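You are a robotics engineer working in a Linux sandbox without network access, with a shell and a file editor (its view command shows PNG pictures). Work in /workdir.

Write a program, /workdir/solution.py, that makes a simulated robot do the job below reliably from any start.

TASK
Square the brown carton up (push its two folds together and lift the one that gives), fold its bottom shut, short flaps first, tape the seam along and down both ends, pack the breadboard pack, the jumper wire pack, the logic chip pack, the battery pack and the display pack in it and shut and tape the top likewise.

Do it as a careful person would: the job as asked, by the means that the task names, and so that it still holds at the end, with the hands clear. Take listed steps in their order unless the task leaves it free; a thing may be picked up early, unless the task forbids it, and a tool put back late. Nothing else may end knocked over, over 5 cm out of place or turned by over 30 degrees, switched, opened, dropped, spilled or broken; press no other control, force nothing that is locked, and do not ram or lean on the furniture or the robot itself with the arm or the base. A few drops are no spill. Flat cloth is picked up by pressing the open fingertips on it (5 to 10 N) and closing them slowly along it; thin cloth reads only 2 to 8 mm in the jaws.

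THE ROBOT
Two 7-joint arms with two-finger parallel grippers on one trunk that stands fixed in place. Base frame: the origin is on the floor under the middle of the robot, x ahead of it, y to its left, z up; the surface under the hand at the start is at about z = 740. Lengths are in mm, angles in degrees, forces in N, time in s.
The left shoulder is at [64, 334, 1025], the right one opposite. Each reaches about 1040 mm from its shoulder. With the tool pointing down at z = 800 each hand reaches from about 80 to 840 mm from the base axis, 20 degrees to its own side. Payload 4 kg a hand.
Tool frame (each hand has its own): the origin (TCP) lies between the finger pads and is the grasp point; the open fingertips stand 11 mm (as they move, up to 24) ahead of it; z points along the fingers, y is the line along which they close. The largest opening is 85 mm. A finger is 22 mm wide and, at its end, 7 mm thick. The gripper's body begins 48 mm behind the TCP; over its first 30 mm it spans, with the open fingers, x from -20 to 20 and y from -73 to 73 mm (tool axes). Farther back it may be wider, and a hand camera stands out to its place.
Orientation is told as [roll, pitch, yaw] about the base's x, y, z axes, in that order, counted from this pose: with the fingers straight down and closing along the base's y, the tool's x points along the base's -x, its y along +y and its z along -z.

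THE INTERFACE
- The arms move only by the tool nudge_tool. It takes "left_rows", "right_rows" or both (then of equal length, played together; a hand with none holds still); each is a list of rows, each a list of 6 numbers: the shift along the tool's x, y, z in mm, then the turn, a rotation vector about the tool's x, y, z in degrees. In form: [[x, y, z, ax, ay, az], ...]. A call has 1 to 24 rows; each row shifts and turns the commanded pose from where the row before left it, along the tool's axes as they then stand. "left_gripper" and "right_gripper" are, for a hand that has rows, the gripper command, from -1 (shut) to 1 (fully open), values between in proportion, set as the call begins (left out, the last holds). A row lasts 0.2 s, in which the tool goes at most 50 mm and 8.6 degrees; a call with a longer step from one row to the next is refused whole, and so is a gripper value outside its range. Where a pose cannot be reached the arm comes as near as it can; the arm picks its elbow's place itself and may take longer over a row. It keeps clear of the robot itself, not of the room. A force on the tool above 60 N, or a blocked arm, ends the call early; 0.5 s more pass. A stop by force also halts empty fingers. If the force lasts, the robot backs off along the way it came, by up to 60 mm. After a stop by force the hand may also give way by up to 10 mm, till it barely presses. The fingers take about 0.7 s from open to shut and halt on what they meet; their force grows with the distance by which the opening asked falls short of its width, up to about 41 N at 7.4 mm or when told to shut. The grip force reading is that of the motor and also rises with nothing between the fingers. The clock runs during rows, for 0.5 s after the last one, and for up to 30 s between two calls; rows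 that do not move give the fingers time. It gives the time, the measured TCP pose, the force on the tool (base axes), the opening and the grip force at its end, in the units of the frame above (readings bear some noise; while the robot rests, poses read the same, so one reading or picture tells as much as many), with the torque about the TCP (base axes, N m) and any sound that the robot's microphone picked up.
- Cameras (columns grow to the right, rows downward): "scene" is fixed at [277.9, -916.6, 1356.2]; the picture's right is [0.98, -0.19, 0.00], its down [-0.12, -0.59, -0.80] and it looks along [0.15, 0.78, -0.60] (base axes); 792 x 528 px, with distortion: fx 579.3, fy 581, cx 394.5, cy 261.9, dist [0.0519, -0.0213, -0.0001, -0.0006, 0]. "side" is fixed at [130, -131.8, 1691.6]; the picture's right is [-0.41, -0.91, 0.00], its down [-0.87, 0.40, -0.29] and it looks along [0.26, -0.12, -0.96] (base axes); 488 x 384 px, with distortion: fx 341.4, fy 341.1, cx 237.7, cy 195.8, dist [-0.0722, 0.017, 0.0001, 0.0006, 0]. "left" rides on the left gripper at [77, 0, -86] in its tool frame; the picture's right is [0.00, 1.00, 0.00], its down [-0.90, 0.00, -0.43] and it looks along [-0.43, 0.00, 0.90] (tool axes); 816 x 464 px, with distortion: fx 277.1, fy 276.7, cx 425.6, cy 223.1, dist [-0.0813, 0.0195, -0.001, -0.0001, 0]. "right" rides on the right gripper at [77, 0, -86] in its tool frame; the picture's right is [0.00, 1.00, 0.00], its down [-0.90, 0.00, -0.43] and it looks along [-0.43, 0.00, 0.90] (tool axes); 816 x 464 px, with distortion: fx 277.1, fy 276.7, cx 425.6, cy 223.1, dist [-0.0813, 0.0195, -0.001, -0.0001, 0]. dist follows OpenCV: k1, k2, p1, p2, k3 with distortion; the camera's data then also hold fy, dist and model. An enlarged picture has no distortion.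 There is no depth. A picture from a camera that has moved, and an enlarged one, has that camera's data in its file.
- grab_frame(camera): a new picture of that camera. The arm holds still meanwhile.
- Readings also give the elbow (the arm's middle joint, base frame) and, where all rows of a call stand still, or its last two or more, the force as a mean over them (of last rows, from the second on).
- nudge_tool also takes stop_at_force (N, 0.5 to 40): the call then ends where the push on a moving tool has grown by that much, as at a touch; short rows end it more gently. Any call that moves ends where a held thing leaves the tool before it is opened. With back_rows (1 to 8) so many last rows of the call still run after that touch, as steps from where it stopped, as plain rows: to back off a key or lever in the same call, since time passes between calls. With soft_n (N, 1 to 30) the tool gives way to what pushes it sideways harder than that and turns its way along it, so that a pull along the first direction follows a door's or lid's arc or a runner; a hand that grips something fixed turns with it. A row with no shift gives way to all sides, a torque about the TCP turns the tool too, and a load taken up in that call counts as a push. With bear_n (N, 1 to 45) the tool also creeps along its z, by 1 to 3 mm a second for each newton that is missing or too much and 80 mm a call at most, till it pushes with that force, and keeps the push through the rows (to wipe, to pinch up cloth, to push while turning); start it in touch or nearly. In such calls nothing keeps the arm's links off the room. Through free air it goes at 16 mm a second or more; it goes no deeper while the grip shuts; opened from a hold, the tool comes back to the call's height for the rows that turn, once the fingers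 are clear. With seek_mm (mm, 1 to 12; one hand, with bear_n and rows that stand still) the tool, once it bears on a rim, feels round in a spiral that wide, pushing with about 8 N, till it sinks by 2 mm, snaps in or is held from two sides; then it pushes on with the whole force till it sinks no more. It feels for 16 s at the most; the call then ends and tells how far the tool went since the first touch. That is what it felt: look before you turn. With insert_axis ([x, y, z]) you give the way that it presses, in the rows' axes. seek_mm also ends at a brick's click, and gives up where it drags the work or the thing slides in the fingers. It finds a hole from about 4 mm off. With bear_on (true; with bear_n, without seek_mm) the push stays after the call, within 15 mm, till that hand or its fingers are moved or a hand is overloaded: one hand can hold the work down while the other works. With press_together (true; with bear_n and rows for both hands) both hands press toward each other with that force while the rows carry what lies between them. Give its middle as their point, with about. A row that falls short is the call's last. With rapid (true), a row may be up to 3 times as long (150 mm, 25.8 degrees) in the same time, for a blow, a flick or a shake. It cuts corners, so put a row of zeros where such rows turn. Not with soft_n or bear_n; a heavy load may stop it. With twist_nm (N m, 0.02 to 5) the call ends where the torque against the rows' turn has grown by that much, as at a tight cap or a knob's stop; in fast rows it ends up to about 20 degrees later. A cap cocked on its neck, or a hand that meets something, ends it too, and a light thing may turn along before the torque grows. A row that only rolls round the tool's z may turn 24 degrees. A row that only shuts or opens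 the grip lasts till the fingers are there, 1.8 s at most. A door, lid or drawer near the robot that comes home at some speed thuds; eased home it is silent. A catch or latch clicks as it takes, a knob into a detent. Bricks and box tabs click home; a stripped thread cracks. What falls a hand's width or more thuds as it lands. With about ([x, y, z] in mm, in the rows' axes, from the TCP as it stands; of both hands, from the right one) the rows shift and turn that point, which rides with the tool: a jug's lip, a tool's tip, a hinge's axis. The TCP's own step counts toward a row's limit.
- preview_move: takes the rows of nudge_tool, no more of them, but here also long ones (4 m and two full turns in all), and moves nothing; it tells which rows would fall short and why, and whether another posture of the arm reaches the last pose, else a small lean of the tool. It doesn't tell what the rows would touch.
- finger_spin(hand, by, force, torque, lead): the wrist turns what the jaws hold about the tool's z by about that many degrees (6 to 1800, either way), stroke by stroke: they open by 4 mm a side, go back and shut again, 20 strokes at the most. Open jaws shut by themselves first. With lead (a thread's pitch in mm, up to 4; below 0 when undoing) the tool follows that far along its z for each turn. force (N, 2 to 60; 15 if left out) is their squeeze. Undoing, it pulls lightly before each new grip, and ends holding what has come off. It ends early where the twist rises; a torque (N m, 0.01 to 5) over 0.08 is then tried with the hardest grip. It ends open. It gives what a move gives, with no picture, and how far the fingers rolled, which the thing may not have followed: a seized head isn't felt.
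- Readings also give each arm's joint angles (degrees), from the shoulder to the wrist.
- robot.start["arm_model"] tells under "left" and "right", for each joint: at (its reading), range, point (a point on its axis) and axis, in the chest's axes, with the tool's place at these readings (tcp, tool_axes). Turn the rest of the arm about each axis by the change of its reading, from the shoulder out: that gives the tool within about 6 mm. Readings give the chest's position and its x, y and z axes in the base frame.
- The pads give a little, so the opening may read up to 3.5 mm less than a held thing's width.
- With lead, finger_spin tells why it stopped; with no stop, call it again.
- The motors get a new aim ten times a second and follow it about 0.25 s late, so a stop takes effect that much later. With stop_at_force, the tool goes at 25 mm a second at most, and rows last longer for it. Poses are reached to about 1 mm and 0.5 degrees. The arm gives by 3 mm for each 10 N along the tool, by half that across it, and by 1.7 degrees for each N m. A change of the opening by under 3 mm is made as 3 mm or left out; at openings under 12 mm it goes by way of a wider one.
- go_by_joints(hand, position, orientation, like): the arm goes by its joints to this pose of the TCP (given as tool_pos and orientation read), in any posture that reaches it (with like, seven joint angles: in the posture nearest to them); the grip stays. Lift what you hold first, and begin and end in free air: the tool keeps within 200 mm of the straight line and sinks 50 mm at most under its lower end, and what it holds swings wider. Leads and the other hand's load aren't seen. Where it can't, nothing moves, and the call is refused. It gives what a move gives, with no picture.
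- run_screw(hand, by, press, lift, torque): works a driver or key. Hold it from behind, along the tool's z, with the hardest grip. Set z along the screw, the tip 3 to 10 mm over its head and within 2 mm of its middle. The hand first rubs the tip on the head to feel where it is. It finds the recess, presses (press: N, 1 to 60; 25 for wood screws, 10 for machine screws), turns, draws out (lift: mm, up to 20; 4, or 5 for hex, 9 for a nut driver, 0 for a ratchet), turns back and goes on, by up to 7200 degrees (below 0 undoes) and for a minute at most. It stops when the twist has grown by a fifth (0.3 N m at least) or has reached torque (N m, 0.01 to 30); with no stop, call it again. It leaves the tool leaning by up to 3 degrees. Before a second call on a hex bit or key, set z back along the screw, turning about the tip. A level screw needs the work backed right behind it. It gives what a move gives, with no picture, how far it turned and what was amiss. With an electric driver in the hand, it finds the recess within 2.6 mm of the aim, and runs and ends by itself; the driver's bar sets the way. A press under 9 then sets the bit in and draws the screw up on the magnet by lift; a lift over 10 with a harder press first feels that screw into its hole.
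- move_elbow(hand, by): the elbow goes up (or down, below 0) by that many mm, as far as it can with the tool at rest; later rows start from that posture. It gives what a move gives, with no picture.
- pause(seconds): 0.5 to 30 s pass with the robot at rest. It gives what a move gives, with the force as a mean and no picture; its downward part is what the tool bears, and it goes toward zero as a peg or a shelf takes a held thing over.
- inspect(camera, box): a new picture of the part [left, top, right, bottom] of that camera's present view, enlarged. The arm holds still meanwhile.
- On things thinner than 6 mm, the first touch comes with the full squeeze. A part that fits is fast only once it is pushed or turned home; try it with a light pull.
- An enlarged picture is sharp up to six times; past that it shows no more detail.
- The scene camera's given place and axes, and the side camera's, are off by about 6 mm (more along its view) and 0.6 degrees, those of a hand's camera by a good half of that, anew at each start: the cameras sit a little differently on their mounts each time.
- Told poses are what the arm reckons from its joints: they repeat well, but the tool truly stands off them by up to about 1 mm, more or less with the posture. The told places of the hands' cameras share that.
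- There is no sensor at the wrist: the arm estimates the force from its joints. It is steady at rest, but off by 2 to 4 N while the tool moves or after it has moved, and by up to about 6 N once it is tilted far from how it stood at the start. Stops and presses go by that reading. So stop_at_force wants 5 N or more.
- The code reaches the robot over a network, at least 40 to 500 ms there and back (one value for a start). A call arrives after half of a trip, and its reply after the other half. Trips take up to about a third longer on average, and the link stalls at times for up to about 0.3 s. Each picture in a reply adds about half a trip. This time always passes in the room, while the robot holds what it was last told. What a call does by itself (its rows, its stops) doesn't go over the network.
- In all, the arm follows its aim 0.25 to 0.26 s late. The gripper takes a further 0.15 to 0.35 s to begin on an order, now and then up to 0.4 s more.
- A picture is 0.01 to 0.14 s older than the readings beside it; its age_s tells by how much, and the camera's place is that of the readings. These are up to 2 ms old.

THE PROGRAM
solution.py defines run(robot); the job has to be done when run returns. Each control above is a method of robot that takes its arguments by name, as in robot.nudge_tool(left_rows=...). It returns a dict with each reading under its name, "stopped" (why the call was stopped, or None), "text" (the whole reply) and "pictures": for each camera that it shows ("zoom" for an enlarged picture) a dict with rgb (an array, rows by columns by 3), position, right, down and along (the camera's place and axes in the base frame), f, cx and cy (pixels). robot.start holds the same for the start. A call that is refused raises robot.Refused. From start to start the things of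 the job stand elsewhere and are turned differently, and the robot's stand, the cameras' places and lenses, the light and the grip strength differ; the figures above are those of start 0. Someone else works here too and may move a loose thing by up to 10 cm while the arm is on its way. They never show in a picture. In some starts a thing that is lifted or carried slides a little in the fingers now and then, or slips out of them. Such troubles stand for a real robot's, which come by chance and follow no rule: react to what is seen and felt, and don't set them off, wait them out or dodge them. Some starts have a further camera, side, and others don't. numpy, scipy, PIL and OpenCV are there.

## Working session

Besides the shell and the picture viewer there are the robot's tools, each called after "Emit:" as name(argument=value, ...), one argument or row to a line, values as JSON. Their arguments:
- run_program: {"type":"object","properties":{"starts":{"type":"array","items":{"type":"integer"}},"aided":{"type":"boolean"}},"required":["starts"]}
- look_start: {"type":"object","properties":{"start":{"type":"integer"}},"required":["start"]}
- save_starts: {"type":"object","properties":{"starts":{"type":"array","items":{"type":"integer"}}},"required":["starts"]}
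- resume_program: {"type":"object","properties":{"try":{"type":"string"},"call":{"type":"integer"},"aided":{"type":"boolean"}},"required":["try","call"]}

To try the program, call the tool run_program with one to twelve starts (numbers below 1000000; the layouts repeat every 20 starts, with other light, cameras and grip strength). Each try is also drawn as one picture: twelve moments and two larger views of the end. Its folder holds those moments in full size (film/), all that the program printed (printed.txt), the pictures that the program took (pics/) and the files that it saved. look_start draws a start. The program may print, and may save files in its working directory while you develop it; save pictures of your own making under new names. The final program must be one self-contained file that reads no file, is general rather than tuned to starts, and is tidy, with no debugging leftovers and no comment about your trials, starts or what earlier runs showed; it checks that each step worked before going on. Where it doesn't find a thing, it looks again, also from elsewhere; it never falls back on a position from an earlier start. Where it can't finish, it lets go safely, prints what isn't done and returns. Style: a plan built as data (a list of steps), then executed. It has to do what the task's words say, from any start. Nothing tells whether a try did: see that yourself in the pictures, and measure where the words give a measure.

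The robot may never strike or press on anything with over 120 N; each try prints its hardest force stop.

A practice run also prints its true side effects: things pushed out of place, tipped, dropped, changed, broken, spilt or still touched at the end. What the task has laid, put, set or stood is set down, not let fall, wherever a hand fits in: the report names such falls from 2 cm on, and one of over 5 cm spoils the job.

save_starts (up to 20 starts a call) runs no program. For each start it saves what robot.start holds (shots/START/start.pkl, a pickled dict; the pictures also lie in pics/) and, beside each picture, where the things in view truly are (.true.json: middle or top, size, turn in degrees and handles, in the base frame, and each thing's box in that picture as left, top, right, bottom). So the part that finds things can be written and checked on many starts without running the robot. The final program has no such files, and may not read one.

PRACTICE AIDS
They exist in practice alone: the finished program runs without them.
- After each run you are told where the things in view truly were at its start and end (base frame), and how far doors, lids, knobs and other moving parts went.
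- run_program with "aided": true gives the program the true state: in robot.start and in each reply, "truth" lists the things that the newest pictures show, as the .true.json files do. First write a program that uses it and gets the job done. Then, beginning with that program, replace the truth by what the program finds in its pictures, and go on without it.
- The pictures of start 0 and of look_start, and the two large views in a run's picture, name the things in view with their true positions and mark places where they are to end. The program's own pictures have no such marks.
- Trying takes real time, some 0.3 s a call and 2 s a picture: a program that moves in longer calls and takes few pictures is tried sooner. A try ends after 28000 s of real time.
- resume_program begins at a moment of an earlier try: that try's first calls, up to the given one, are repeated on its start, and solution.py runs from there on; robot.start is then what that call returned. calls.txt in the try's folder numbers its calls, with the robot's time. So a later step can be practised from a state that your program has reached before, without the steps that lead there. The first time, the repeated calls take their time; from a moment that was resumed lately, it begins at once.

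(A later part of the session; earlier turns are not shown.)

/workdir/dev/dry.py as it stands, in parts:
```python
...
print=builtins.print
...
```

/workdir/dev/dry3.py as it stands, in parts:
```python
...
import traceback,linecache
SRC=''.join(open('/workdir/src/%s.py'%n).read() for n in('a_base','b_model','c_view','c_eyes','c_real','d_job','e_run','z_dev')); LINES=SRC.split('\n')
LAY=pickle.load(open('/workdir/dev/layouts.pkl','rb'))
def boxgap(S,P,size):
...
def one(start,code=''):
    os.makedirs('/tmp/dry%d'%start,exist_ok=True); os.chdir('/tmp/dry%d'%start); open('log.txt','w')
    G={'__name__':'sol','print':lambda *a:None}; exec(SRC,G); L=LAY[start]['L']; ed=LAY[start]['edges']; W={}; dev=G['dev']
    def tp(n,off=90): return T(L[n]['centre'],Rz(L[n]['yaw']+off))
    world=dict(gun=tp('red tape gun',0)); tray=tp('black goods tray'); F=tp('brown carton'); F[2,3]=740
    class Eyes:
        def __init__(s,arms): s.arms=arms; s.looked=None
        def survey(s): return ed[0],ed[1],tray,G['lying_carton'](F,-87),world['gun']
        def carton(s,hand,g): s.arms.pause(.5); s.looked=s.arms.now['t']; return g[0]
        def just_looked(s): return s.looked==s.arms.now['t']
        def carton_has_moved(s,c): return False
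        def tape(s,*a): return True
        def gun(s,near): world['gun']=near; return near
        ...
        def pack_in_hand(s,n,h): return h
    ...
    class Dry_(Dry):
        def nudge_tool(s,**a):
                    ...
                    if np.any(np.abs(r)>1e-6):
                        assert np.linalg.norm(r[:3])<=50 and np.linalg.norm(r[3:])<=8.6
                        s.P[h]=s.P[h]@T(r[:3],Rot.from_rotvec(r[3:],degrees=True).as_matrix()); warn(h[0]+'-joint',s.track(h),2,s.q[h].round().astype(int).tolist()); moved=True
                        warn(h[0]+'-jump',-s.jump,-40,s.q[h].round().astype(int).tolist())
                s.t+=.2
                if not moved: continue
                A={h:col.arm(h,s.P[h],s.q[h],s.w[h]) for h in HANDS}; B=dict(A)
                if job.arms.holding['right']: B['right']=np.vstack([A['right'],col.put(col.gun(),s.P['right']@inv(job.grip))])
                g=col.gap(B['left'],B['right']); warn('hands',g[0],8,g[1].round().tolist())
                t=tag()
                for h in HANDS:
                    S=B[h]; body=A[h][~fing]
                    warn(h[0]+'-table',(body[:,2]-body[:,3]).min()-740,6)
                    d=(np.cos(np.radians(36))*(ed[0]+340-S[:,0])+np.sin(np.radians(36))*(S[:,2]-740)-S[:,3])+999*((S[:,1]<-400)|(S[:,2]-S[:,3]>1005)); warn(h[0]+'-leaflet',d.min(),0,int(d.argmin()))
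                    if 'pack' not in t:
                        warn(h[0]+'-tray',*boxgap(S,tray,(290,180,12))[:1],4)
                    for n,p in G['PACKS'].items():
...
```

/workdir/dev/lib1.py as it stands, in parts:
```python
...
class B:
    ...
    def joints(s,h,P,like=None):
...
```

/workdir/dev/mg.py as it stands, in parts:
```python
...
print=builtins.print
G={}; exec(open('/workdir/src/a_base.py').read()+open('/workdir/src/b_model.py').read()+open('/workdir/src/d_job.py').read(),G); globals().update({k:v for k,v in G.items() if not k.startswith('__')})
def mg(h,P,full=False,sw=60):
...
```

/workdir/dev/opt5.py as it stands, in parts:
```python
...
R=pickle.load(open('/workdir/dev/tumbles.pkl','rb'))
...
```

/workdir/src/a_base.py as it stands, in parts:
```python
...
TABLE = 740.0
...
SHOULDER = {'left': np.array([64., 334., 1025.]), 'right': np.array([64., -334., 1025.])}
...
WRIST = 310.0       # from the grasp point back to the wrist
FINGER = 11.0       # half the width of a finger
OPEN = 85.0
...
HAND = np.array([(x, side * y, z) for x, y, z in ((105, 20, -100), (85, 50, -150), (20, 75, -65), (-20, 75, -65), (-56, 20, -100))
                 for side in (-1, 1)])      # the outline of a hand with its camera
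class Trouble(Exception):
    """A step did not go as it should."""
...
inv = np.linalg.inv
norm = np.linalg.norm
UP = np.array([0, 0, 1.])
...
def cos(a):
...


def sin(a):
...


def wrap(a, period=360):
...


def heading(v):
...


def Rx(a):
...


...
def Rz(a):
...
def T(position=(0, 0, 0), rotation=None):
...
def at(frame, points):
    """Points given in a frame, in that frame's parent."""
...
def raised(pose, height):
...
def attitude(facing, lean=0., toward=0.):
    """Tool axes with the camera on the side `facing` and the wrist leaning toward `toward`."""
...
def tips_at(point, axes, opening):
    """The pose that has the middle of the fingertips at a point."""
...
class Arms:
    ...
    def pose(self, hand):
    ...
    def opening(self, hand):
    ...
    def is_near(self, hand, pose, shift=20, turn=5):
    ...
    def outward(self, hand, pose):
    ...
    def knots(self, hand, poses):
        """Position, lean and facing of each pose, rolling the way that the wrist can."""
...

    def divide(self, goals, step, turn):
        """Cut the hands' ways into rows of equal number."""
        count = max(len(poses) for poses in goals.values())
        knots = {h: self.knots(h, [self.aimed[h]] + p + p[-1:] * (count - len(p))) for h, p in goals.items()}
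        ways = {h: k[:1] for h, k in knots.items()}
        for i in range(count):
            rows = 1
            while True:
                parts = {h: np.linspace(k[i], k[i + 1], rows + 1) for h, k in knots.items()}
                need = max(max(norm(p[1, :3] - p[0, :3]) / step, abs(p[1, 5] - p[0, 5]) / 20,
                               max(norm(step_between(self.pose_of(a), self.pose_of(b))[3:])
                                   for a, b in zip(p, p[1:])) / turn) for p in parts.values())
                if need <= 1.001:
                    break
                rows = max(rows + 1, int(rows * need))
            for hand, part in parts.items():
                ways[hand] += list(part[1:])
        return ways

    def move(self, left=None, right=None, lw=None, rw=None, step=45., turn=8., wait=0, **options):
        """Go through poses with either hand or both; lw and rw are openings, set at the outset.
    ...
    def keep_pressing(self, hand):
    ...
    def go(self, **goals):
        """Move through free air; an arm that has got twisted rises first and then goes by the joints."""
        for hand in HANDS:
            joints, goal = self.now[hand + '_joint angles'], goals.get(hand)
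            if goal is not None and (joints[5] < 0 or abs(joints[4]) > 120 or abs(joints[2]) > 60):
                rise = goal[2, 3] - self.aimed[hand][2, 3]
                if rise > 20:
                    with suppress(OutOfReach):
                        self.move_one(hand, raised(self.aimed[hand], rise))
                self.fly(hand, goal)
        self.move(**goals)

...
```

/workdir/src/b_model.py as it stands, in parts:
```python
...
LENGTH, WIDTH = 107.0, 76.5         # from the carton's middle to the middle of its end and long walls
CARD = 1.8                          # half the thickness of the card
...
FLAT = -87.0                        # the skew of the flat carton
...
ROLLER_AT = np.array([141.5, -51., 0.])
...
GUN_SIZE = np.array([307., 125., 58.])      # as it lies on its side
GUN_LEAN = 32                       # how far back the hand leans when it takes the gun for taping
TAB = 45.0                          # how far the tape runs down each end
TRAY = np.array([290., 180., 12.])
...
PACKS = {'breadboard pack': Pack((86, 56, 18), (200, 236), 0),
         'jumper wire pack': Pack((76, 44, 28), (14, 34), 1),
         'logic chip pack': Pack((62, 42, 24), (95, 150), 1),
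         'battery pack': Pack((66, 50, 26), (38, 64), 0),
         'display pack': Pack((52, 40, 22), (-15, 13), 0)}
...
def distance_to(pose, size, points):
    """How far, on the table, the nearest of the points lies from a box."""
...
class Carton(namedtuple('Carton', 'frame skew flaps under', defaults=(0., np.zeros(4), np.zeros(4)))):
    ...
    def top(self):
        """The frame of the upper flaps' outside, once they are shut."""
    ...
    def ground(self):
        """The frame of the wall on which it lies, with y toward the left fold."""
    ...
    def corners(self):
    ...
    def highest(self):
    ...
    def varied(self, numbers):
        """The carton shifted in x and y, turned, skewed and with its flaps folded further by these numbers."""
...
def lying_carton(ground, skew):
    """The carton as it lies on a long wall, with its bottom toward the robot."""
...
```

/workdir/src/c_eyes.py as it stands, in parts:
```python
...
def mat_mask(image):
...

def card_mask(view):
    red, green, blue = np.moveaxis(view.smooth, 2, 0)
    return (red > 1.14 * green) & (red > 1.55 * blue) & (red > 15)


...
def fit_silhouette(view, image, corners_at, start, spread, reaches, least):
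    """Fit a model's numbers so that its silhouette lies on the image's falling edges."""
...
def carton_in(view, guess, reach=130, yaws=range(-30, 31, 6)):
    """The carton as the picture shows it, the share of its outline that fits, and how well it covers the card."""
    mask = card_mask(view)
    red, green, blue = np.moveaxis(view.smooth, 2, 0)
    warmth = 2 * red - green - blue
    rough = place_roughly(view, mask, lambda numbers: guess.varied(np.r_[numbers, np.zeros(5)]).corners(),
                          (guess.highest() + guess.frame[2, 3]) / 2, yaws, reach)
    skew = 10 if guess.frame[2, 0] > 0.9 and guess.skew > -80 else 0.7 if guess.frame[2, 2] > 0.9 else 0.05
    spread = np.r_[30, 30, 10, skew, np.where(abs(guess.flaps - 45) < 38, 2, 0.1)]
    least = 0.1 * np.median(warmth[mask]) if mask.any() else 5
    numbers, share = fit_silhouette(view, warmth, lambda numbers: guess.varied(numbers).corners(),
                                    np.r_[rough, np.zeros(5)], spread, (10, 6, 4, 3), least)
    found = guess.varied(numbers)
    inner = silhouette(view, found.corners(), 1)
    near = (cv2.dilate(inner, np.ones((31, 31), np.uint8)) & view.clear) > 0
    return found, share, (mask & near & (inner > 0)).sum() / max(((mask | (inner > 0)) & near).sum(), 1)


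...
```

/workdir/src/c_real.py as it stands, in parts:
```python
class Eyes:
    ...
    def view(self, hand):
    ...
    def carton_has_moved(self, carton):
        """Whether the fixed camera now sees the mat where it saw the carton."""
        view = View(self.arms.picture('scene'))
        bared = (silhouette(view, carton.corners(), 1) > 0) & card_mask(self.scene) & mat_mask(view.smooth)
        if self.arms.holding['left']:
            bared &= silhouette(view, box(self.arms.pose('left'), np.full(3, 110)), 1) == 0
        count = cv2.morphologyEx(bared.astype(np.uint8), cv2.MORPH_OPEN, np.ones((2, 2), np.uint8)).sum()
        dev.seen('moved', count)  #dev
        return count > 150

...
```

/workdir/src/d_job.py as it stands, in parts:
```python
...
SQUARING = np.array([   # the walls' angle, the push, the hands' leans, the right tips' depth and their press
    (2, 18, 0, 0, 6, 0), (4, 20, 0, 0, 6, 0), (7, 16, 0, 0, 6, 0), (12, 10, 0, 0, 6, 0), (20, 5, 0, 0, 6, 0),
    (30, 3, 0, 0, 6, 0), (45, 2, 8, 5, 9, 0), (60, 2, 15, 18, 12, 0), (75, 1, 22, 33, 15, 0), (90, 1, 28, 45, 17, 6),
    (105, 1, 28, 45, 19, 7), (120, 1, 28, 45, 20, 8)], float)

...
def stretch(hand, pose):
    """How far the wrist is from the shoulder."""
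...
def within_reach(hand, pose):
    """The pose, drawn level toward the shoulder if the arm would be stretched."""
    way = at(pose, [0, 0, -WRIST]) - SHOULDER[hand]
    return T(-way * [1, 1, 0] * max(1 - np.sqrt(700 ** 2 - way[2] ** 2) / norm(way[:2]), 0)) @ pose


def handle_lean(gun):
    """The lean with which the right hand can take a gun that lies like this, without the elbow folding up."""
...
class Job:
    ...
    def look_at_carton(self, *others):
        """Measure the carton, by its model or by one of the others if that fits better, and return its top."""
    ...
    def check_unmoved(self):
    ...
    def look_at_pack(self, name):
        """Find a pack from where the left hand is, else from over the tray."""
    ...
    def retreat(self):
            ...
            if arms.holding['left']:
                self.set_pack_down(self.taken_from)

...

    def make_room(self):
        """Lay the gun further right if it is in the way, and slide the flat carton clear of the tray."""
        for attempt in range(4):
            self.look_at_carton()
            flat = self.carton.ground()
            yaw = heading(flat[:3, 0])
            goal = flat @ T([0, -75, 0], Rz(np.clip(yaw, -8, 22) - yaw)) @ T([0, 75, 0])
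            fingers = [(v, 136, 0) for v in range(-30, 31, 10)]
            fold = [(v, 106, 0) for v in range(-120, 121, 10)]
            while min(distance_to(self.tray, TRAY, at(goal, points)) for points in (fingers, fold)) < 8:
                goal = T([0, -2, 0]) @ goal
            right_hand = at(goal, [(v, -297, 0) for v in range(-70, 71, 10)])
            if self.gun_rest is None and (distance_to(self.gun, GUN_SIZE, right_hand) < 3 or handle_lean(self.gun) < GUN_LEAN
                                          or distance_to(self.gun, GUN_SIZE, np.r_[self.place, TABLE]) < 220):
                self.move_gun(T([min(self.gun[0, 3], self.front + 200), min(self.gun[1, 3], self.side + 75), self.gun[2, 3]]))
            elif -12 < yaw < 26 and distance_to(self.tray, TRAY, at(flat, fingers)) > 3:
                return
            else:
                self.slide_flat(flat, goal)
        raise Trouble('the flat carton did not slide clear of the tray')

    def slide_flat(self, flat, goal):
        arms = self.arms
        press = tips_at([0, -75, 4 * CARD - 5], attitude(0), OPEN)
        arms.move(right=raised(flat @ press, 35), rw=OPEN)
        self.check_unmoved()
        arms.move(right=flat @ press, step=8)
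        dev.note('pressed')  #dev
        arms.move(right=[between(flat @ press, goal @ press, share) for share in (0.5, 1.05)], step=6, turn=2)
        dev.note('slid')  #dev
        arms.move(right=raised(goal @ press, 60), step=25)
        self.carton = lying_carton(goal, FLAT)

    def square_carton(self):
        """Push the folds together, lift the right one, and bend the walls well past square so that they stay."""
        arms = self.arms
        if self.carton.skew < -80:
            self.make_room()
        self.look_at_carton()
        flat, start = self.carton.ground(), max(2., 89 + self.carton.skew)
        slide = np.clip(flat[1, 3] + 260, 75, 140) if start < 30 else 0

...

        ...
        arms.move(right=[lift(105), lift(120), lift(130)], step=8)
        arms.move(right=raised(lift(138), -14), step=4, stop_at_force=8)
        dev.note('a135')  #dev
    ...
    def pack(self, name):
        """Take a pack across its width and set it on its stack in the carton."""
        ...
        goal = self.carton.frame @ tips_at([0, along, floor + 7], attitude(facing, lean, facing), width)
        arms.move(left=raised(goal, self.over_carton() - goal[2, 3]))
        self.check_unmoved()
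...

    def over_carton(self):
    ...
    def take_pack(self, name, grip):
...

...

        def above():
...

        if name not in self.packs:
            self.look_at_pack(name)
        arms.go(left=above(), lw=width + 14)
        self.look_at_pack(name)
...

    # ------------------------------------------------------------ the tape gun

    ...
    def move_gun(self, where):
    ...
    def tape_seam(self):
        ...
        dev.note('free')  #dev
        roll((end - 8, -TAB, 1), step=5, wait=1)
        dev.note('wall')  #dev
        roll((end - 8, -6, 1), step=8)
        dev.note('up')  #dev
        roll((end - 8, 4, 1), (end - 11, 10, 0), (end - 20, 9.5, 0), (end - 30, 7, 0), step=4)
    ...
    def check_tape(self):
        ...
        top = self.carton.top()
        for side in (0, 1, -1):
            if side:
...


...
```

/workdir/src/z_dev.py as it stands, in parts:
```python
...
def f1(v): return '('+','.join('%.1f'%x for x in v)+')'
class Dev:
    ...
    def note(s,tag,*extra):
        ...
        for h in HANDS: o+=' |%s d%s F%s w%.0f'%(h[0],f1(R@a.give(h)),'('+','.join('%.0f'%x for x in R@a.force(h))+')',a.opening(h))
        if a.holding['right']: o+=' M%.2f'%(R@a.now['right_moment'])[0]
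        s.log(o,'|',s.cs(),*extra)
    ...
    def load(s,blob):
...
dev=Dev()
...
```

```bash
cd /workdir && cp -r src dev/src_047 && python3 - <<'E'
import re
def sub(f,a,b):
    p='/workdir/src/'+f; s=open(p).read(); assert s.count(a)==1,(f,a,s.count(a)); open(p,'w').write(s.replace(a,b))
# arms
sub('a_base.py','''    def divide(self, goals''','''    def level_way(self, hand, goal):
        """Poses on the way to a goal that differs from the hand's pose by a shift and a turn about the upright."""
        first, last = self.knots(hand, [self.aimed[hand], goal])
        count = int(abs(last[5] - first[5]) / 23) + 1
        return [T(knot[:3], Rz(knot[5] - last[5]) @ goal[:3, :3]) for knot in np.linspace(first, last, count + 1)[1:]]

    def divide(self, goals''')
sub('a_base.py','''            if goal is not None and (joints[5] < 0 or abs(joints[4]) > 120 or abs(joints[2]) > 60):''',
'''            twisted = abs(joints[0]) > 130 or joints[1] < 3 or abs(joints[2]) > 60 or abs(joints[4]) > 120 or joints[5] < 0
            if goal is not None and twisted:''')
# eyes
sub('c_eyes.py','''    numbers, share = fit_silhouette(view, warmth, lambda numbers: guess.varied(numbers).corners(),
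                                    np.r_[rough, np.zeros(5)], spread, (10, 6, 4, 3), least)
''','''    fits = [fit_silhouette(view, warmth, lambda numbers: guess.varied(numbers).corners(), start, spread, (10, 6, 4, 3), least)
            for start in (np.r_[rough, np.zeros(5)], np.zeros(8))]
    numbers, share = max(fits, key=lambda fit: fit[1])
''')
sub('c_eyes.py','''def card_mask(view):''','''def open_mat(view):
    """The wide stretches of the mat in a picture, without small things of its colour."""
    mat = cv2.morphologyEx(mat_mask(view.smooth).astype(np.uint8), cv2.MORPH_OPEN, np.ones((2, 2), np.uint8))
    labels = cv2.connectedComponents(mat)[1]
    return (mat > 0) & (np.bincount(labels.ravel()) > 1500)[labels]


def card_mask(view):''')
sub('c_real.py','card_mask(self.scene) & mat_mask(view.smooth)','card_mask(self.scene) & open_mat(view)')
# job
sub('d_job.py','''    (30, 3, 0, 0, 6, 0), (45, 2, 8, 5, 9, 0), (60, 2, 15, 18, 12, 0), (75, 1, 22, 33, 15, 0), (90, 1, 28, 45, 17, 6),
    (105, 1, 28, 45, 19, 7), (120, 1, 28, 45, 20, 8)], float)''','''    (30, 3, 0, 0, 6, 0), (45, 2, 8, 4, 9, 0), (60, 2, 15, 10, 12, 0), (75, 2, 22, 15, 15, 0), (90, 2, 28, 24, 17, 0),
    (100, 1, 30, 42, 18, 5), (110, 1, 30, 45, 19, 7), (120, 1, 30, 45, 20, 8)], float)''')
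sub('d_job.py','''    """The pose, drawn level toward the shoulder if the arm would be stretched."""
    way = at(pose, [0, 0, -WRIST]) - SHOULDER[hand]
    return T(-way * [1, 1, 0] * max(1 - np.sqrt(700 ** 2 - way[2] ** 2) / norm(way[:2]), 0)) @ pose
''','''    """A pose in free air, shifted level so that the arm is neither stretched nor has its wrist over the shoulder."""
    way = at(pose, [0, 0, -WRIST]) - SHOULDER[hand]
    far = norm(way[:2])
    return T(way * [1, 1, 0] * (np.clip(far, 370, np.sqrt(700 ** 2 - way[2] ** 2)) / far - 1)) @ pose


def straightened(flat, share=1.):
    """The frame of the flat carton, turned about its middle toward a yaw at which both arms can square it."""
    yaw = heading(flat[:3, 0])
    return flat @ T([0, -75, 0], Rz(share * (np.clip(yaw, -8, 22) - yaw))) @ T([0, 75, 0])
''')
s=open('src/d_job.py').read()
a=s.index("    def make_room(self):"); b=s.index("    def square_carton(self):")
s=s[:a]+'''    def make_room(self):
        """Lay the gun further right if it is in the way, and slide the flat carton clear of the tray."""
        left_side = [(v, 136 if abs(v) <= 30 else 106, 0) for v in range(-120, 121, 10)]
        right_side = [(v, -297 if abs(v) <= 70 else -258, 0) for v in range(-120, 121, 10)]

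        def swept(flat, side):
            return np.array([at(straightened(flat, share), side) for share in (0, 0.5, 1)])

        for attempt in range(4):
            self.look_at_carton()
            flat = goal = self.carton.ground()
            tight = distance_to(self.tray, TRAY, swept(flat, left_side)) < 3
            while tight and distance_to(self.tray, TRAY, swept(goal, left_side)) < 12:
                goal = T([0, -2, 0]) @ goal
            in_the_way = (distance_to(self.gun, GUN_SIZE, swept(goal, right_side)) < 3 or handle_lean(self.gun) < GUN_LEAN
                          or distance_to(self.gun, GUN_SIZE, np.r_[self.place, TABLE]) < 220)
            if in_the_way and self.gun_rest is None:
                self.move_gun(T([min(self.gun[0, 3], self.front + 200), min(self.gun[1, 3], self.side + 75), self.gun[2, 3]]))
            elif tight:
                self.slide_flat(flat, goal)
            else:
                return
        raise Trouble('the flat carton did not slide clear of the tray')

    def slide_flat(self, flat, goal):
        arms = self.arms
        press = tips_at([0, -75, 4 * CARD - 5], attitude(0), OPEN)
        arms.move(right=raised(flat @ press, 35), rw=OPEN)
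        self.check_unmoved()
        arms.move(right=flat @ press, step=8)
        dev.note('pressed')  #dev
        arms.move(right=T([0, -4, 0]) @ goal @ press, step=6)
        dev.note('slid')  #dev
        arms.move(right=raised(goal @ press, 60), step=25)
        self.carton = lying_carton(goal, FLAT)

'''+s[b:]
a=s.index("        flat, start = self.carton.ground(), max(2."); b=s.index("        arms.move(right=raised(lift(138), -14)")
s=s[:a]+'''        found, start = self.carton.ground(), max(2., 89 + self.carton.skew)
        flat = straightened(found) if start < 30 else found
        slide = np.clip(flat[1, 3] + 260, 75, 140) if start < 30 else 0

        def shift(angle):
            return slide * max((cos(angle) - cos(start)) / 0.8, -1)

        def stage(angle, push):
            numbers = [np.interp(angle, SQUARING[:, 0], column) for column in SQUARING.T[1:]]
            return [numbers[0] if push is None else push] + numbers[1:]

        def stop(angle, push=None, frame=flat):
            push, lean = stage(angle, push)[:2]
            corner = [0, 106 - push + shift(angle) + 3 * sin(angle), 1.5 + 2 * FINGER * sin(lean)]
            return frame @ T(corner, Rx(-lean)) @ tips_at([0, FINGER, 0], attitude(90), 44)

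        def lift(angle, push=None, frame=flat):
            push, _, lean, low, press = stage(angle, push)
            fold = [0, -105 + shift(angle) - (151 - press) * cos(angle) + push - 1.5 * sin(angle),
                    8 + (150 - press) * sin(angle - 2 * cos(min(angle, 90))) - 3 * sin(angle)]
            return frame @ T(fold, Rx(-lean)) @ tips_at([0, -FINGER, -low], attitude(-90), 44)

        def both(stages, **options):
            if stages:
                arms.move(left=[stop(*each) for each in stages], right=[lift(*each) for each in stages], **options)

        left, right = stop(start, -7, found), lift(start, -8, found)
        arms.move(left=raised(left, 150), right=raised(right, 150), lw=44, rw=44)
        arms.move(left=raised(left, 25), right=raised(right, 25), step=35)
        self.check_unmoved()
        if arms.move(left=left, right=right, step=6, stop_at_force=12):
            raise Trouble('the fingers did not get down beside the folds')
        dev.note('down')  #dev
        if start < 30:
            both([(start, 5, straightened(found, share)) for share in (0, 0.25, 0.5, 0.75, 1)], step=6)
        dev.note('straight')  #dev
        both([(start,)] + [(angle,) for angle in SQUARING[:, 0] if start < angle <= 30], step=5)
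        dev.note('a30')  #dev
        both([(angle,) for angle in SQUARING[:, 0] if max(start, 30) < angle <= 100], step=12, turn=6)
        dev.note('a100')  #dev
        arms.keep_pressing('right')
        out = arms.aimed['left'] @ T([15, 0, -15])
        arms.move(left=[out, T(flat[:3, :3] @ [0, 60, 50]) @ out, T(flat[:3, :3] @ [0, 190, 130]) @ out], step=25)
        arms.move(right=[lift(110), lift(120), lift(130)], step=8)
'''+s[b:]
a=s.index("        arms.move(left=raised(goal, self.over_carton() - goal[2, 3]))"); b=s.index("        if name not in self.packs:\n            self.look_at_pack(name)")
s=s[:a]+'''        arms.move(left=arms.level_way('left', self.high_over(goal)) + [self.hover(goal)])
        self.check_unmoved()
        held = self.eyes.pack_in_hand(name, inv(self.taken_from) @ self.packs[name])
        slid = stack[:3, 3] - (goal @ held)[:3, 3]
        dev.note('over', f1(slid))  #dev
        goal = T(np.clip(slid, -8, 20 * UP + 8)) @ goal
        self.set_pack_down(goal, self.hover(goal))
        if self.eyes.pack(name, stack[:3, 3], 40) is None:
            print('The %s was set down in the carton, but is not seen to lie level there.' % name)
        self.packed.append(name)

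    def hover(self, pose, clear=35):
        """The pose, raised to just above the carton's flaps."""
        return raised(pose, self.carton.highest() + clear - pose[2, 3])

    def high_over(self, pose):
        return within_reach('left', self.hover(pose, 58))

    def take_pack(self, name, grip):
        arms, width = self.arms, PACKS[name].size[1]

        def awkward(pose):
            roll = abs(wrap(heading(pose[:3, 0]) - arms.outward('left', pose)))
            room = distance_to(self.carton.frame, (2 * WIDTH, 2 * LENGTH), at(pose, HAND))
            return (roll / 20 + max(roll - 165, 0) * 9 + max(25 - room, 0) + max(stretch('left', pose) - 640, 0)
                    - 25 * arms.is_near('left', raised(pose, 55)))

        def best_hold():
            return min((self.packs[name] @ T(rotation=Rz(turn)) @ grip for turn in (0, 180)), key=awkward)

'''+s[b:]
a=s.index("        arms.go(left=above(), lw=width + 14)"); b=s.index("    # ------------------------------------------------------------ the tape gun")
s=s[:a]+'''        arms.go(left=self.high_over(best_hold()), lw=width + 14)
        self.look_at_pack(name)
        hold = best_hold()
        for attempt in range(3):
            if not arms.is_near('left', hold, 300, 30):
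                arms.move(left=self.high_over(hold))
            arms.move(left=raised(hold, 55))
            self.look_at_pack(name)
            hold = best_hold()
            if arms.is_near('left', raised(hold, 55)):
                break
        else:
            raise Trouble('the %s was not found at rest' % name)
        arms.move(left=raised(hold, 28), step=20)
        if arms.move(left=hold, step=6, stop_at_force=9) and arms.pose('left')[2, 3] > hold[2, 3] + 4:
            raise Trouble('the fingers did not get down beside the %s' % name)
        arms.move(lw=0, wait=4)
        dev.note('grip ' + name)  #dev
        if abs(arms.opening('left') - width + 1) > 5:
            raise Trouble('the fingers did not close on the %s' % name)
        arms.holding['left'], self.taken_from = width, hold
        arms.move(left=raised(hold, 40), step=12)
        arms.move(left=self.high_over(hold), step=35)

    def set_pack_down(self, goal, above):
        arms, width = self.arms, self.arms.holding['left']
        arms.move(left=arms.level_way('left', above) + [raised(goal, 40), raised(goal, 16)], step=25)
        arms.move(left=raised(goal, -8), step=3, stop_at_force=6)
        dev.note('set', f1(arms.pose('left')[:3, 3] - goal[:3, 3]))  #dev
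        arms.holding['left'] = 0
        arms.move(lw=width + 8, wait=3)
        arms.move(left=[raised(goal, 40), above], step=35)

'''+s[b:]
open('src/d_job.py','w').write(s)
sub('d_job.py','self.set_pack_down(self.taken_from)','self.set_pack_down(self.taken_from, self.high_over(self.taken_from))')
sub('d_job.py','''        roll((end - 8, -TAB, 1), step=5, wait=1)
        dev.note('wall')  #dev
        roll((end - 8, -6, 1), step=8)
''','''        lag = at(inv(top) @ arms.pose('right') @ inv(self.grip), ROLLER_AT)[1] - end - 8
        roll((end - 11 - lag, -TAB, 1), step=5, wait=1)
        dev.note('wall')  #dev
        roll((end - 11 - lag, -8, 1), step=8)
''')
sub('z_dev.py',"""o+=' M%.2f'%(R@a.now['right_moment'])[0]""","""o+=' M%.2f'%(R@a.now['right_moment'])[0]+' R'+f1(at(inv(s.job.carton.top())@a.pose('right')@inv(s.job.grip),ROLLER_AT))""")
E
./build && ./py dev/dry3.py all | grep -v "jump" | cut -c1-200
```

```text
times [715, 661, 710, 671, 734, 722, 671, 744, 739, 728, 728, 717, 711, 706, 688, 716, 721, 722, 732, 743]
look_at_carton:1028/7 hands | arms.go(right=camera_over(middle + 300 | n=7 14:-33 8:-30 7:-4 3:-3 4:-1 [198.0, -244.0, 1174.0]
look_at_carton:1029/7 hands | arms.go(left=camera_over(middle - (160 | n=2 14:-6 8:-3 [220.0, -201.0, 1218.0]
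square_carton:1168 hands | arms.move(left=raised(left, 150), righ | n=1 7:7 [373.0, -163.0, 1223.0]
square_carton:1179 hands | both([(angle,) for angle in SQUARING[: | n=1 7:-50 [330.0, 5.0, 1161.0]
square_carton:1183 hands | arms.move(left=[out, T(flat[:3, :3] @  | n=1 7:-23 [354.0, -28.0, 1082.0]
tumble:1224/8 r-joint | both([(carrier(0, above), 35), (carrie | n=16 1:-0 13:0 12:0 15:0 2:0 [-68, 25, -18, 123, -48, 71, 175]
tumble:1224/8 l-joint | both([(carrier(0, above), 35), (carrie | n=9 9:-2 3:2 8:2 10:2 14:2 [29, 38, 1, 121, -108, 48, 177]
tumble:1232/8 l-tray | both([(carrier(1), 3), (carrier(1, 20) | n=2 4:1 7:2 
tumble:1232/8 l-pack | both([(carrier(1), 3), (carrier(1, 20) | n=1 4:3 26
tumble:1235/2 r-carton | both([(carrier(1, after.highest() - af | n=16 11:-6 0:-5 9:-3 19:-3 5:-3 
tumble:1235/7 l-carton | both([(carrier(1, after.highest() - af | n=19 0:1 1:1 5:1 9:1 13:1 
tumble:1235/8 l-carton | both([(carrier(1, after.highest() - af | n=20 1:-3 5:-3 9:-3 0:-3 4:-3 
tumble:1235/7 r-carton | both([(carrier(1, after.highest() - af | n=8 16:2 10:2 17:2 8:2 18:2 
turn_carton:1271 r-carton | arms.move(right=raised(goal @ pinch, 8 | n=20 0:1 1:1 5:1 9:2 6:2 
pack:1372 l-joint | arms.move(left=arms.level_way('left',  | n=1 11:-99 [42, 64, -22, 17, 31, 110, 48]
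take_pack:1418 l-leaflet | if arms.move(left=hold, step=6, stop_a | n=1 2:-14 35
take_pack:1425 l-leaflet | arms.move(left=raised(hold, 40), step= | n=1 2:-8 35
lay_gun:1466 r-joint | arms.move(right=raised(where @ self.gr | n=1 0:-6 [-110, 95, -104, 110, -91, -73, 181]
lay_gun:1469 r-joint | arms.move(right=raised(grip, 15), step | n=1 0:-9 [-114, 97, -99, 111, -89, -65, 184]
lay_gun:1470 r-joint | arms.move(right=raised(grip, -8), step | n=1 0:-9 [-114, 94, -91, 111, -89, -57, 184]
lay_gun:1470 hands | arms.move(right=raised(grip, -8), step | n=1 8:-0 [200.0, -323.0, 1081.0]
lay_gun:1474 r-joint | arms.move(right=[raised(arms.aimed['ri | n=1 0:-8 [-114, 95, -98, 111, -90, -64, 183]
tape_seam:1525 l-carton | arms.move(right=beside(110)) | n=20 4:-17 1:-17 9:-17 7:-17 5:-17 
tape_seam:1526 l-carton | roll((end + 10, 30, -5), (end + 12, 5, | n=20 4:-17 1:-17 9:-17 7:-17 5:-17 
tape_seam:1526 hands | roll((end + 10, 30, -5), (end + 12, 5, | n=14 7:-28 4:-28 0:-26 17:-18 16:-18 [217.0, -285.0, 1192.0]
tape_seam:1528 hands | roll((end + 8, -TAB, 1), step=25) | n=19 7:-32 4:-32 0:-30 16:-22 17:-22 [231.0, -289.0, 1161.0]
tape_seam:1531 hands | roll((end - 11 - lag, -TAB, 1), step=5 | n=19 7:-30 4:-30 0:-28 17:-21 16:-21 [231.0, -289.0, 1161.0]
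tape_seam:1533 hands | roll((end - 11 - lag, -8, 1), step=8) | n=14 7:-29 4:-29 0:-26 17:-19 8:-19 [217.0, -285.0, 1192.0]
tape_seam:1535 hands | roll((end - 8, 4, 1), (end - 11, 10, 0 | n=14 7:-29 4:-29 0:-27 17:-19 16:-19 [217.0, -285.0, 1192.0]
tape_seam:1537 hands | roll((35, 6, -5), step=10) | n=11 7:-21 4:-21 0:-19 17:-9 16:-9 [217.0, -285.0, 1192.0]
tape_seam:1540 hands | arms.move(left=straddle(40), step=20) | n=11 7:-10 0:-8 4:-7 3:5 17:5 [217.0, -285.0, 1171.0]
tape_seam:1541 hands | arms.move(left=[T(top[:3, :3] @ [-80,  | n=3 7:1 0:3 4:4 [199.0, -265.0, 1174.0]
tape_seam:1555 r-joint | roll((-end - 35, 30, -30), step=25) | n=11 0:1 7:1 4:1 16:2 10:2 [-72, 17, -19, 103, -17, 116, 12]
```

```bash
cd /workdir && python3 - <<'E'
def sub(f,a,b):
    p='/workdir/src/'+f; s=open(p).read(); assert s.count(a)==1,(f,a,s.count(a)); open(p,'w').write(s.replace(a,b))
sub('d_job.py',"arms.move(left=arms.level_way('left', self.high_over(goal)) + [self.hover(goal)])","arms.move(left=[within_reach('left', pose) for pose in arms.level_way('left', self.high_over(goal))] + [self.hover(goal)])")
sub('d_job.py',"for side in (0, 1, -1):","for side in (0, -1, 1):")
import pickle
L=pickle.load(open('/workdir/dev/layouts.pkl','rb'))
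for s in range(20):
    c=L[s]['L']['brown carton']; print(s,c['centre'][:2],round((c['yaw']+90+90)%180-90),end=' | ')
E
echo; for y in 22 15 10; do echo clip $y; sed -i "s/np.clip(yaw, -8, [0-9]*)/np.clip(yaw, -8, $y)/" src/d_job.py; ./py dev/dry3.py all "dev.last=2" | grep -v "jump\|-carton\|times" | cut -c1-200; done
```

```text
0 [425.0, -276.0] 1 | 1 [486.0, -227.0] 0 | 2 [473.0, -131.0] 5 | 3 [407.0, -173.0] 10 | 4 [404.0, -274.0] 5 | 5 [447.0, -223.0] 31 | 6 [434.0, -194.0] -18 | 7 [386.0, -276.0] 6 | 8 [434.0, -113.0] 0 | 9 [478.0, -253.0] 3 | 10 [382.0, -174.0] 10 | 11 [542.0, -270.0] 11 | 12 [438.0, -272.0] -16 | 13 [475.0, -192.0] 4 | 14 [446.0, -175.0] -25 | 15 [471.0, -154.0] -20 | 16 [435.0, -184.0] 11 | 17 [382.0, -163.0] 13 | 18 [389.0, -199.0] 4 | 19 [480.0, -233.0] -23 | 
clip 22
square_carton:1168 hands | arms.move(left=raised(left, 150), righ | n=1 7:7 [373.0, -163.0, 1223.0]
square_carton:1179 hands | both([(angle,) for angle in SQUARING[: | n=1 7:-50 [330.0, 5.0, 1161.0]
square_carton:1183 hands | arms.move(left=[out, T(flat[:3, :3] @  | n=1 7:-23 [354.0, -28.0, 1082.0]
lay_gun:1466 r-joint | arms.move(right=raised(where @ self.gr | n=1 0:-6 [-110, 95, -104, 110, -91, -73, 181]
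lay_gun:1469 r-joint | arms.move(right=raised(grip, 15), step | n=1 0:-9 [-114, 97, -99, 111, -89, -65, 184]
lay_gun:1470 r-joint | arms.move(right=raised(grip, -8), step | n=1 0:-9 [-114, 94, -91, 111, -89, -57, 184]
lay_gun:1474 r-joint | arms.move(right=[raised(arms.aimed['ri | n=1 0:-8 [-114, 95, -98, 111, -90, -64, 183]
clip 15
square_carton:1168 hands | arms.move(left=raised(left, 150), righ | n=1 7:7 [373.0, -163.0, 1223.0]
square_carton:1179 hands | both([(angle,) for angle in SQUARING[: | n=1 7:-50 [330.0, 5.0, 1161.0]
square_carton:1183 hands | arms.move(left=[out, T(flat[:3, :3] @  | n=1 7:-23 [354.0, -28.0, 1082.0]
lay_gun:1466 r-joint | arms.move(right=raised(where @ self.gr | n=1 0:-6 [-110, 95, -104, 110, -91, -73, 181]
lay_gun:1469 r-joint | arms.move(right=raised(grip, 15), step | n=1 0:-9 [-114, 97, -99, 111, -89, -65, 184]
lay_gun:1470 r-joint | arms.move(right=raised(grip, -8), step | n=1 0:-9 [-114, 94, -91, 111, -89, -57, 184]
lay_gun:1474 r-joint | arms.move(right=[raised(arms.aimed['ri | n=1 0:-8 [-114, 95, -98, 111, -90, -64, 183]
clip 10
square_carton:1168 hands | arms.move(left=raised(left, 150), righ | n=1 7:7 [373.0, -163.0, 1223.0]
square_carton:1179 hands | both([(angle,) for angle in SQUARING[: | n=1 7:-50 [330.0, 5.0, 1161.0]
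square_carton:1183 hands | arms.move(left=[out, T(flat[:3, :3] @  | n=1 7:-23 [354.0, -28.0, 1082.0]
lay_gun:1466 r-joint | arms.move(right=raised(where @ self.gr | n=1 0:-6 [-110, 95, -104, 110, -91, -73, 181]
lay_gun:1469 r-joint | arms.move(right=raised(grip, 15), step | n=1 0:-9 [-114, 97, -99, 111, -89, -65, 184]
lay_gun:1470 r-joint | arms.move(right=raised(grip, -8), step | n=1 0:-9 [-114, 94, -91, 111, -89, -57, 184]
lay_gun:1474 r-joint | arms.move(right=[raised(arms.aimed['ri | n=1 0:-8 [-114, 95, -98, 111, -90, -64, 183]
```

```bash
cd /workdir && sed -i "s/np.clip(yaw, -8, [0-9]*)/np.clip(yaw, -8, 22)/" src/d_job.py && sed -i "s/warn('hands',g\[0\],8,g\[1\].round().tolist())/warn('hands',g[0],8,[g[1].round().tolist()]+[s.q[h].round().astype(int).tolist() for h in HANDS])/" dev/dry3.py && ./py dev/dry3.py 7 "dev.last=1" | grep -v "jump\|-carton\|times" | cut -c1-220; grep -n "def track" -A28 dev/dry.py | cut -c1-220; awk '$1>=28 && $1<=40 && $2=="r"' runs/047_start0/joints.txt | tr '\n' ';'
```

```text
square_carton:1168 hands | arms.move(left=raised(left, 150), righ | n=1 7:7 [[373.0, -163.0, 1223.0], [66, 44, 17, 67, -13, 71, -145], [14, 52, 86, 103, -54, 79, 0]]
square_carton:1179 hands | both([(angle,) for angle in SQUARING[: | n=1 7:-50 [[330.0, 5.0, 1161.0], [45, 52, -15, 92, -16, 13, -133], [54, 68, 103, 124, -58, 59, -15]]
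square_carton:1183 hands | arms.move(left=[out, T(flat[:3, :3] @  | n=1 7:-23 [[354.0, -28.0, 1082.0], [39, 51, -21, 97, -5, 9, -141], [64, 80, 104, 126, -58, 57, -24]]
25:    def track(s,h,far=False):
26-        S=sols(h,s.P[h],np.radians(np.arange(-130,131,1.5)))
27-        if S is None: return -99
28-        Q=S[0].reshape(-1,7); Q=s.q[h]+wrap(Q-s.q[h]); m=np.minimum(Q-LIM[:,0],LIM[:,1]-Q).min(1)
29-        d=np.linalg.norm(Q-s.q[h],axis=1); i=(d+(0 if far else 1.)*(np.maximum(3-m,0)**2*4)+np.maximum(d-45,0)*20).argmin(); s.jump=d[i]; s.q[h]=Q[i]; return m[i]
30-    def nudge_tool(s,**a):
31-        lo={h:(99,0) for h in HANDS}; near=(99,)
32-        for h in HANDS:
33-            if h+'_gripper' in a: s.w[h]=42.5*(a[h+'_gripper']+1)
34-        n=len(a.get('left_rows',a.get('right_rows')))
35-        for k in range(n):
36-            for h in HANDS:
37-                if h+'_rows' not in a: continue
38-                r=a[h+'_rows'][k]
39-                s.P[h]=s.P[h]@T(r[:3],Rot.from_rotvec(r[3:],degrees=True).as_matrix()); m=s.track(h)
40-                if m<lo[h][0]: lo[h]=m,s.q[h]
41-            A={h:col.arm(h,s.P[h],s.q[h],s.w[h]) for h in HANDS}
42-            if s.held is not None: A['right']=np.vstack([A['right'],col.put(col.gun(),s.P['right']@inv(s.held))])
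43-            g=col.gap(A['left'],A['right'])
44-            if g[0]<near[0]: near=g
45-        for h in HANDS:
46-            if lo[h][0]<3: s.warn(h,lo[h][0],np.round(lo[h][1]))
47-        if near[0]<7: s.warn('gap',near[0],np.round(near[1]))
48-        s.H.append((s.n+1,s.tag()[-1],[np.round(s.q[h]).astype(int) for h in HANDS])); s.t+=.8+.2*n; return s.rep()
49-    def go_by_joints(s,hand,position,orientation,like=None):
50-        s.P[hand]=T(position,rpy2R(orientation)); old=s.q[hand]
51-        if like is not None: s.q[hand]=np.array(like)
52-        s.track(hand,True); s.t+=1+np.abs(old-s.q[hand]).max()/30; return s.rep()
53-    def pause(s,seconds): s.t+=seconds; return s.rep()
30 r -24 24 10 101 -5 55 -54;31 r -25 37 8 109 -8 35 -51;33 r -25 40 8 110 -9 31 -50;34 r -22 31 9 109 -6 40 -55;35 r 41 34 39 118 35 45 -123;36 r 41 35 39 118 35 44 -124;37 r 48 41 33 114 28 50 -131;38 r 49 43 32 114 27 49 -132;40 r 40 26 42 116 38 50 -117;
```

```bash
cd /workdir && sed -i "s/        arms.move(left=raised(left, 150), right=raised(right, 150), lw=44, rw=44)/        arms.go(left=raised(left, 150), right=raised(right, 150), lw=44, rw=44)/" src/d_job.py && ./py dev/dry3.py all | grep -v "jump\|-carton\|tape_seam.*hands\|lay_gun.*r-joint\|tumble.*joint" | cut -c1-240; ./res '047_start10' 16 16
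```

```text
times [718, 661, 710, 671, 738, 722, 671, 743, 739, 728, 727, 717, 716, 706, 688, 716, 721, 721, 732, 743]
tumble:1232/8 l-tray | both([(carrier(1), 3), (carrier(1, 20) | n=2 4:1 7:2 
tumble:1232/8 l-pack | both([(carrier(1), 3), (carrier(1, 20) | n=1 4:3 26
take_pack:1418 l-leaflet | if arms.move(left=hold, step=6, stop_a | n=1 2:-14 35
take_pack:1425 l-leaflet | arms.move(left=raised(hold, 40), step= | n=1 2:-8 35
tape_seam:1555 r-joint | roll((-end - 35, 30, -30), step=25) | n=11 0:1 7:1 4:1 16:2 10:2 [-72, 17, -19, 103, -17, 116, 12]
047_start10 call 381
```

Emit:
resume_program(
  try="047_start10",
  call=381,
  aided=true,
)

```text
start 10: the program ran to its end; ended at 907 s after 52 calls; force stops 0; side effects: tape gun is still touched; picture: runs/048_start10/film.png
truly, at the start (base frame, mm): brown carton middle [382.0, -174.0, 742.0], turned -80.0 degrees; breadboard pack middle [386.0, 39.0, 753.0], turned -9.0 degrees; brown carton inside top [343.0, -181.0, 818.0], turned -80.0 degrees; jumper wire pack middle [468.0, 16.0, 758.0], turned -9.0 degrees; logic chip pack middle [402.0, 153.0, 756.0], turned -9.0 degrees; battery pack middle [482.0, 118.0, 757.0], turned -9.0 degrees; display pack middle [496.0, 208.0, 755.0], turned -9.0 degrees; brown carton back top flap middle [491.0, -308.0, 751.0], turned to 0.0 degrees (shut 90.0, open 0.0); carton leaflet middle [683.0, -153.0, 873.0], turned -85.0 degrees; brown carton back wall middle [408.0, -322.0, 751.0], turned to 178.0 degrees (shut 90.0, open 0.0); black goods tray middle [438.0, 112.0, 746.0], turned -9.0 degrees; brown carton front top flap middle [465.0, -160.0, 742.0], turned to 0.0 degrees (shut 90.0, open 0.0); orange resistor module middle [528.0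, 298.0, 767.0], turned -90.0 degrees; brown carton left top flap middle [456.0, -131.0, 748.0], turned to 0.0 degrees (shut 90.0, open 0.0); link module middle [579.0, 298.0, 767.0], turned -90.0 degrees; transistor module middle [630.0, 298.0, 767.0], turned -90.0 degrees
truly, at the end (base frame, mm): brown carton middle [332.0, -174.0, 787.0], turned 40.0 degrees; breadboard pack middle [411.0, -206.0, 756.0], turned -50.0 degrees; brown carton inside top [381.0, -233.0, 748.0], turned 40.0 degrees; jumper wire pack middle [337.0, -272.0, 761.0], turned -51.0 degrees; logic chip pack middle [342.0, -266.0, 787.0], turned 130.0 degrees; battery pack middle [409.0, -209.0, 778.0], turned -50.0 degrees; display pack middle [408.0, -211.0, 802.0], turned -51.0 degrees; red tape gun middle [461.0, -613.0, 965.0], turned -2.0 degrees; brown carton right top flap middle [436.0, -188.0, 829.0], turned to 90.0 degrees (shut 90.0, open 0.0); brown carton right wall middle [465.0, -163.0, 787.0], turned to 88.4 degrees (shut 90.0, open 0.0); carton leaflet middle [683.0, -153.0, 873.0], turned -85.0 degrees; brown carton front top flap middle [357.0, -203.0, 833.0], turned to 90.3 degrees (shut 90.0, open 0.0); brown carton back top flap middle [409.0, -260.0, 833.0], turned to 90.2 degrees (shut 90.0, open 0.0); brown carton back wall middle [434.0, -289.0, 787.0], turned to 91.6 degrees (shut 90.0, open 0.0); brown carton front bottom flap middle [357.0, -203.0, 742.0], turned to 90.0 degrees (shut 90.0, open 0.0); black goods tray middle [438.0, 112.0, 746.0], turned -9.0 degrees
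truly, parts that move: brown carton back top flap turns from 90 (shut) to 0 (open) degrees: 0 at the start, -1.1 to 90.3 on the way, 90.2 at the end; brown carton back wall turns from 90 (shut) to 0 (open) degrees: 178 at the start, 45.1 to 178 on the way, 91.6 at the end; brown carton front top flap turns from 90 (shut) to 0 (open) degrees: 0 at the start, -1.8 to 90.3 on the way, 90.3 at the end; brown carton left top flap turns from 90 (shut) to 0 (open) degrees: 0 at the start, 0 to 100.9 on the way, 90 at the end; brown carton left wall turns from 90 (shut) to 0 (open) degrees: 2 at the start, 2 to 134.9 on the way, 88.4 at the end; brown carton left bottom flap turns from 90 (shut) to 0 (open) degrees: 0 at the start, 0 to 123.4 on the way, 89.7 at the end; brown carton front bottom flap turns from 90 (shut) to 0 (open) degrees: 0 at the start, 0 to 90.3 on the way, 90 at the end; brown carton back bottom flap turns from 90 (shut) to 0 (open) degrees: 0 at the start, 0 to 90.3 on the way, 90 at the end
The carton is packed, and taped at the bottom and at the top.
```

```bash
cd /workdir && cat runs/048_start10/log.txt | cut -c1-190 | sed 's/| C(.*//' 
```

```text
== 16 tape the top (after call 382, t806)
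  gun #384 (419.4,-614.1) -1 err (2.4,0.9) -1.4
  gun #386 (419.0,-613.1) -1 err (2.0,1.9) -1.1
  J#388 right [-93  51 -41 127 -23  -5  89]
gun #391 t822 |l d(0.1,0.2,-0.1) F(-2,-0,-0) w85 |r d(-0.4,-0.7,1.9) F(-0,0,-4) w22 M-0.40 R(448.2,-142.9,133.8) 
  grip #393 (-1.4,-1.8,-38.0) lean 42.3
  carton #395 0 of 0.95/0.94 at (383.3,-232.0) yaw -50.5 moved (0.2,-0.6) skew 1.5 flaps [50. 51. 88. 88.] err (0.8,-1.0,0.8)
straddle #399 t834 |l d(2.5,-0.5,9.9) F(-2,-1,15) w86 |r d(-1.2,0.1,-0.1) F(-1,-0,-4) w22 M-0.25 R(473.0,-112.4,94.8) 
  grip #402 (-2.4,-2.0,-47.0) lean 45.1
  TXT#403 the right upper arm leant on something, up to 26 N
free #403 t843 |l d(1.8,0.9,9.5) F(-2,-2,13) w86 |r d(0.9,-0.1,-2.1) F(1,-2,-3) w22 M0.25 R(1.5,128.5,-47.0) 
  TXT#404 the right upper arm leant on something, up to 9 N
  TXT#404 heard: rip
wall #404 t844 |l d(2.1,0.5,9.5) F(-3,-1,13) w86 |r d(0.5,2.1,0.3) F(1,3,-2) w22 M1.11 R(1.5,117.9,-45.7) 
  TXT#405 heard: rip
up #405 t846 |l d(2.2,0.4,9.5) F(-3,-1,13) w86 |r d(0.5,2.3,-0.8) F(2,3,-2) w22 M0.92 R(1.8,117.6,-9.7) 
  TXT#406 heard: rip
corner #406 t850 |l d(2.2,0.4,9.5) F(-3,-1,13) w86 |r d(-0.0,0.2,2.8) F(1,-0,7) w22 M-0.08 R(1.3,90.3,9.9) 
  TXT#407 heard: rip, rip
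half #407 t852 |l d(2.2,0.4,9.5) F(-3,-1,13) w86 |r d(0.2,-0.2,3.7) F(2,0,11) w22 M-0.00 R(0.4,34.7,9.7) 
  TXT#408 stopped in row 3 (left hand): the held thing left the tool; the commanded pose is now the measured one
  J#410 left [ 92  40  35 120  18 -20 -41]
  grip #412 (-2.4,-1.6,-46.3) lean 44.9
anchor #412 t860 |l d(0.8,0.2,11.1) F(-10,1,21) w86 |r d(-0.0,0.7,3.5) F(1,-1,8) w22 M-0.30 R(-0.2,36.8,9.6) 
  TXT#413 heard: rip, rip, rip, rip
  TXT#414 heard: rip
end #414 t868 |l d(1.0,0.0,11.0) F(-11,1,21) w86 |r d(0.1,0.3,-0.9) F(2,0,3) w22 M0.43 R(0.3,-99.6,7.8) 
  TXT#415 heard: rip
over #415 t872 |l d(1.1,0.0,11.0) F(-10,1,20) w86 |r d(0.7,-1.4,-2.3) F(1,-6,-1) w22 M-1.00 R(-0.3,-118.2,-15.0) 
  TXT#416 heard: rip, snap, rip
down #416 t874 |l d(1.1,0.0,11.0) F(-10,1,20) w86 |r d(0.9,-0.6,-3.2) F(2,-8,-1) w22 M-1.19 R(0.1,-118.1,-51.5) 
  TXT#417 heard: snap
cut #417 t878 |l d(1.4,0.1,11.0) F(-8,1,19) w86 |r d(0.4,-1.6,-2.4) F(1,-7,-1) w22 M-0.79 R(0.0,-126.5,-48.2) 
away #421 t885 |l d(0.4,0.4,-1.5) F(-3,-1,-0) w85 |r d(0.1,1.0,-2.6) F(1,-2,-3) w22 M-0.07 R(149.8,-118.6,57.7) 
  carton #427 0 of 0.80/0.97 0.86/0.97 at (382.3,-232.6) yaw -50.5 moved (-0.9,-0.6) skew 2.0 flaps [90. 90. 90. 90.] err (-0.7,-1.1,0.8)
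  tape #429 0 1.00 [0.21, 0.27, 0.39, 0.43]
  tape #431 -1 1.00 [0.24, 0.25, 0.27, 0.28]
  tape #433 1 1.00 [0.22, 0.25, 0.26, 0.27]
DONE t906 calls 433 pics 14
```

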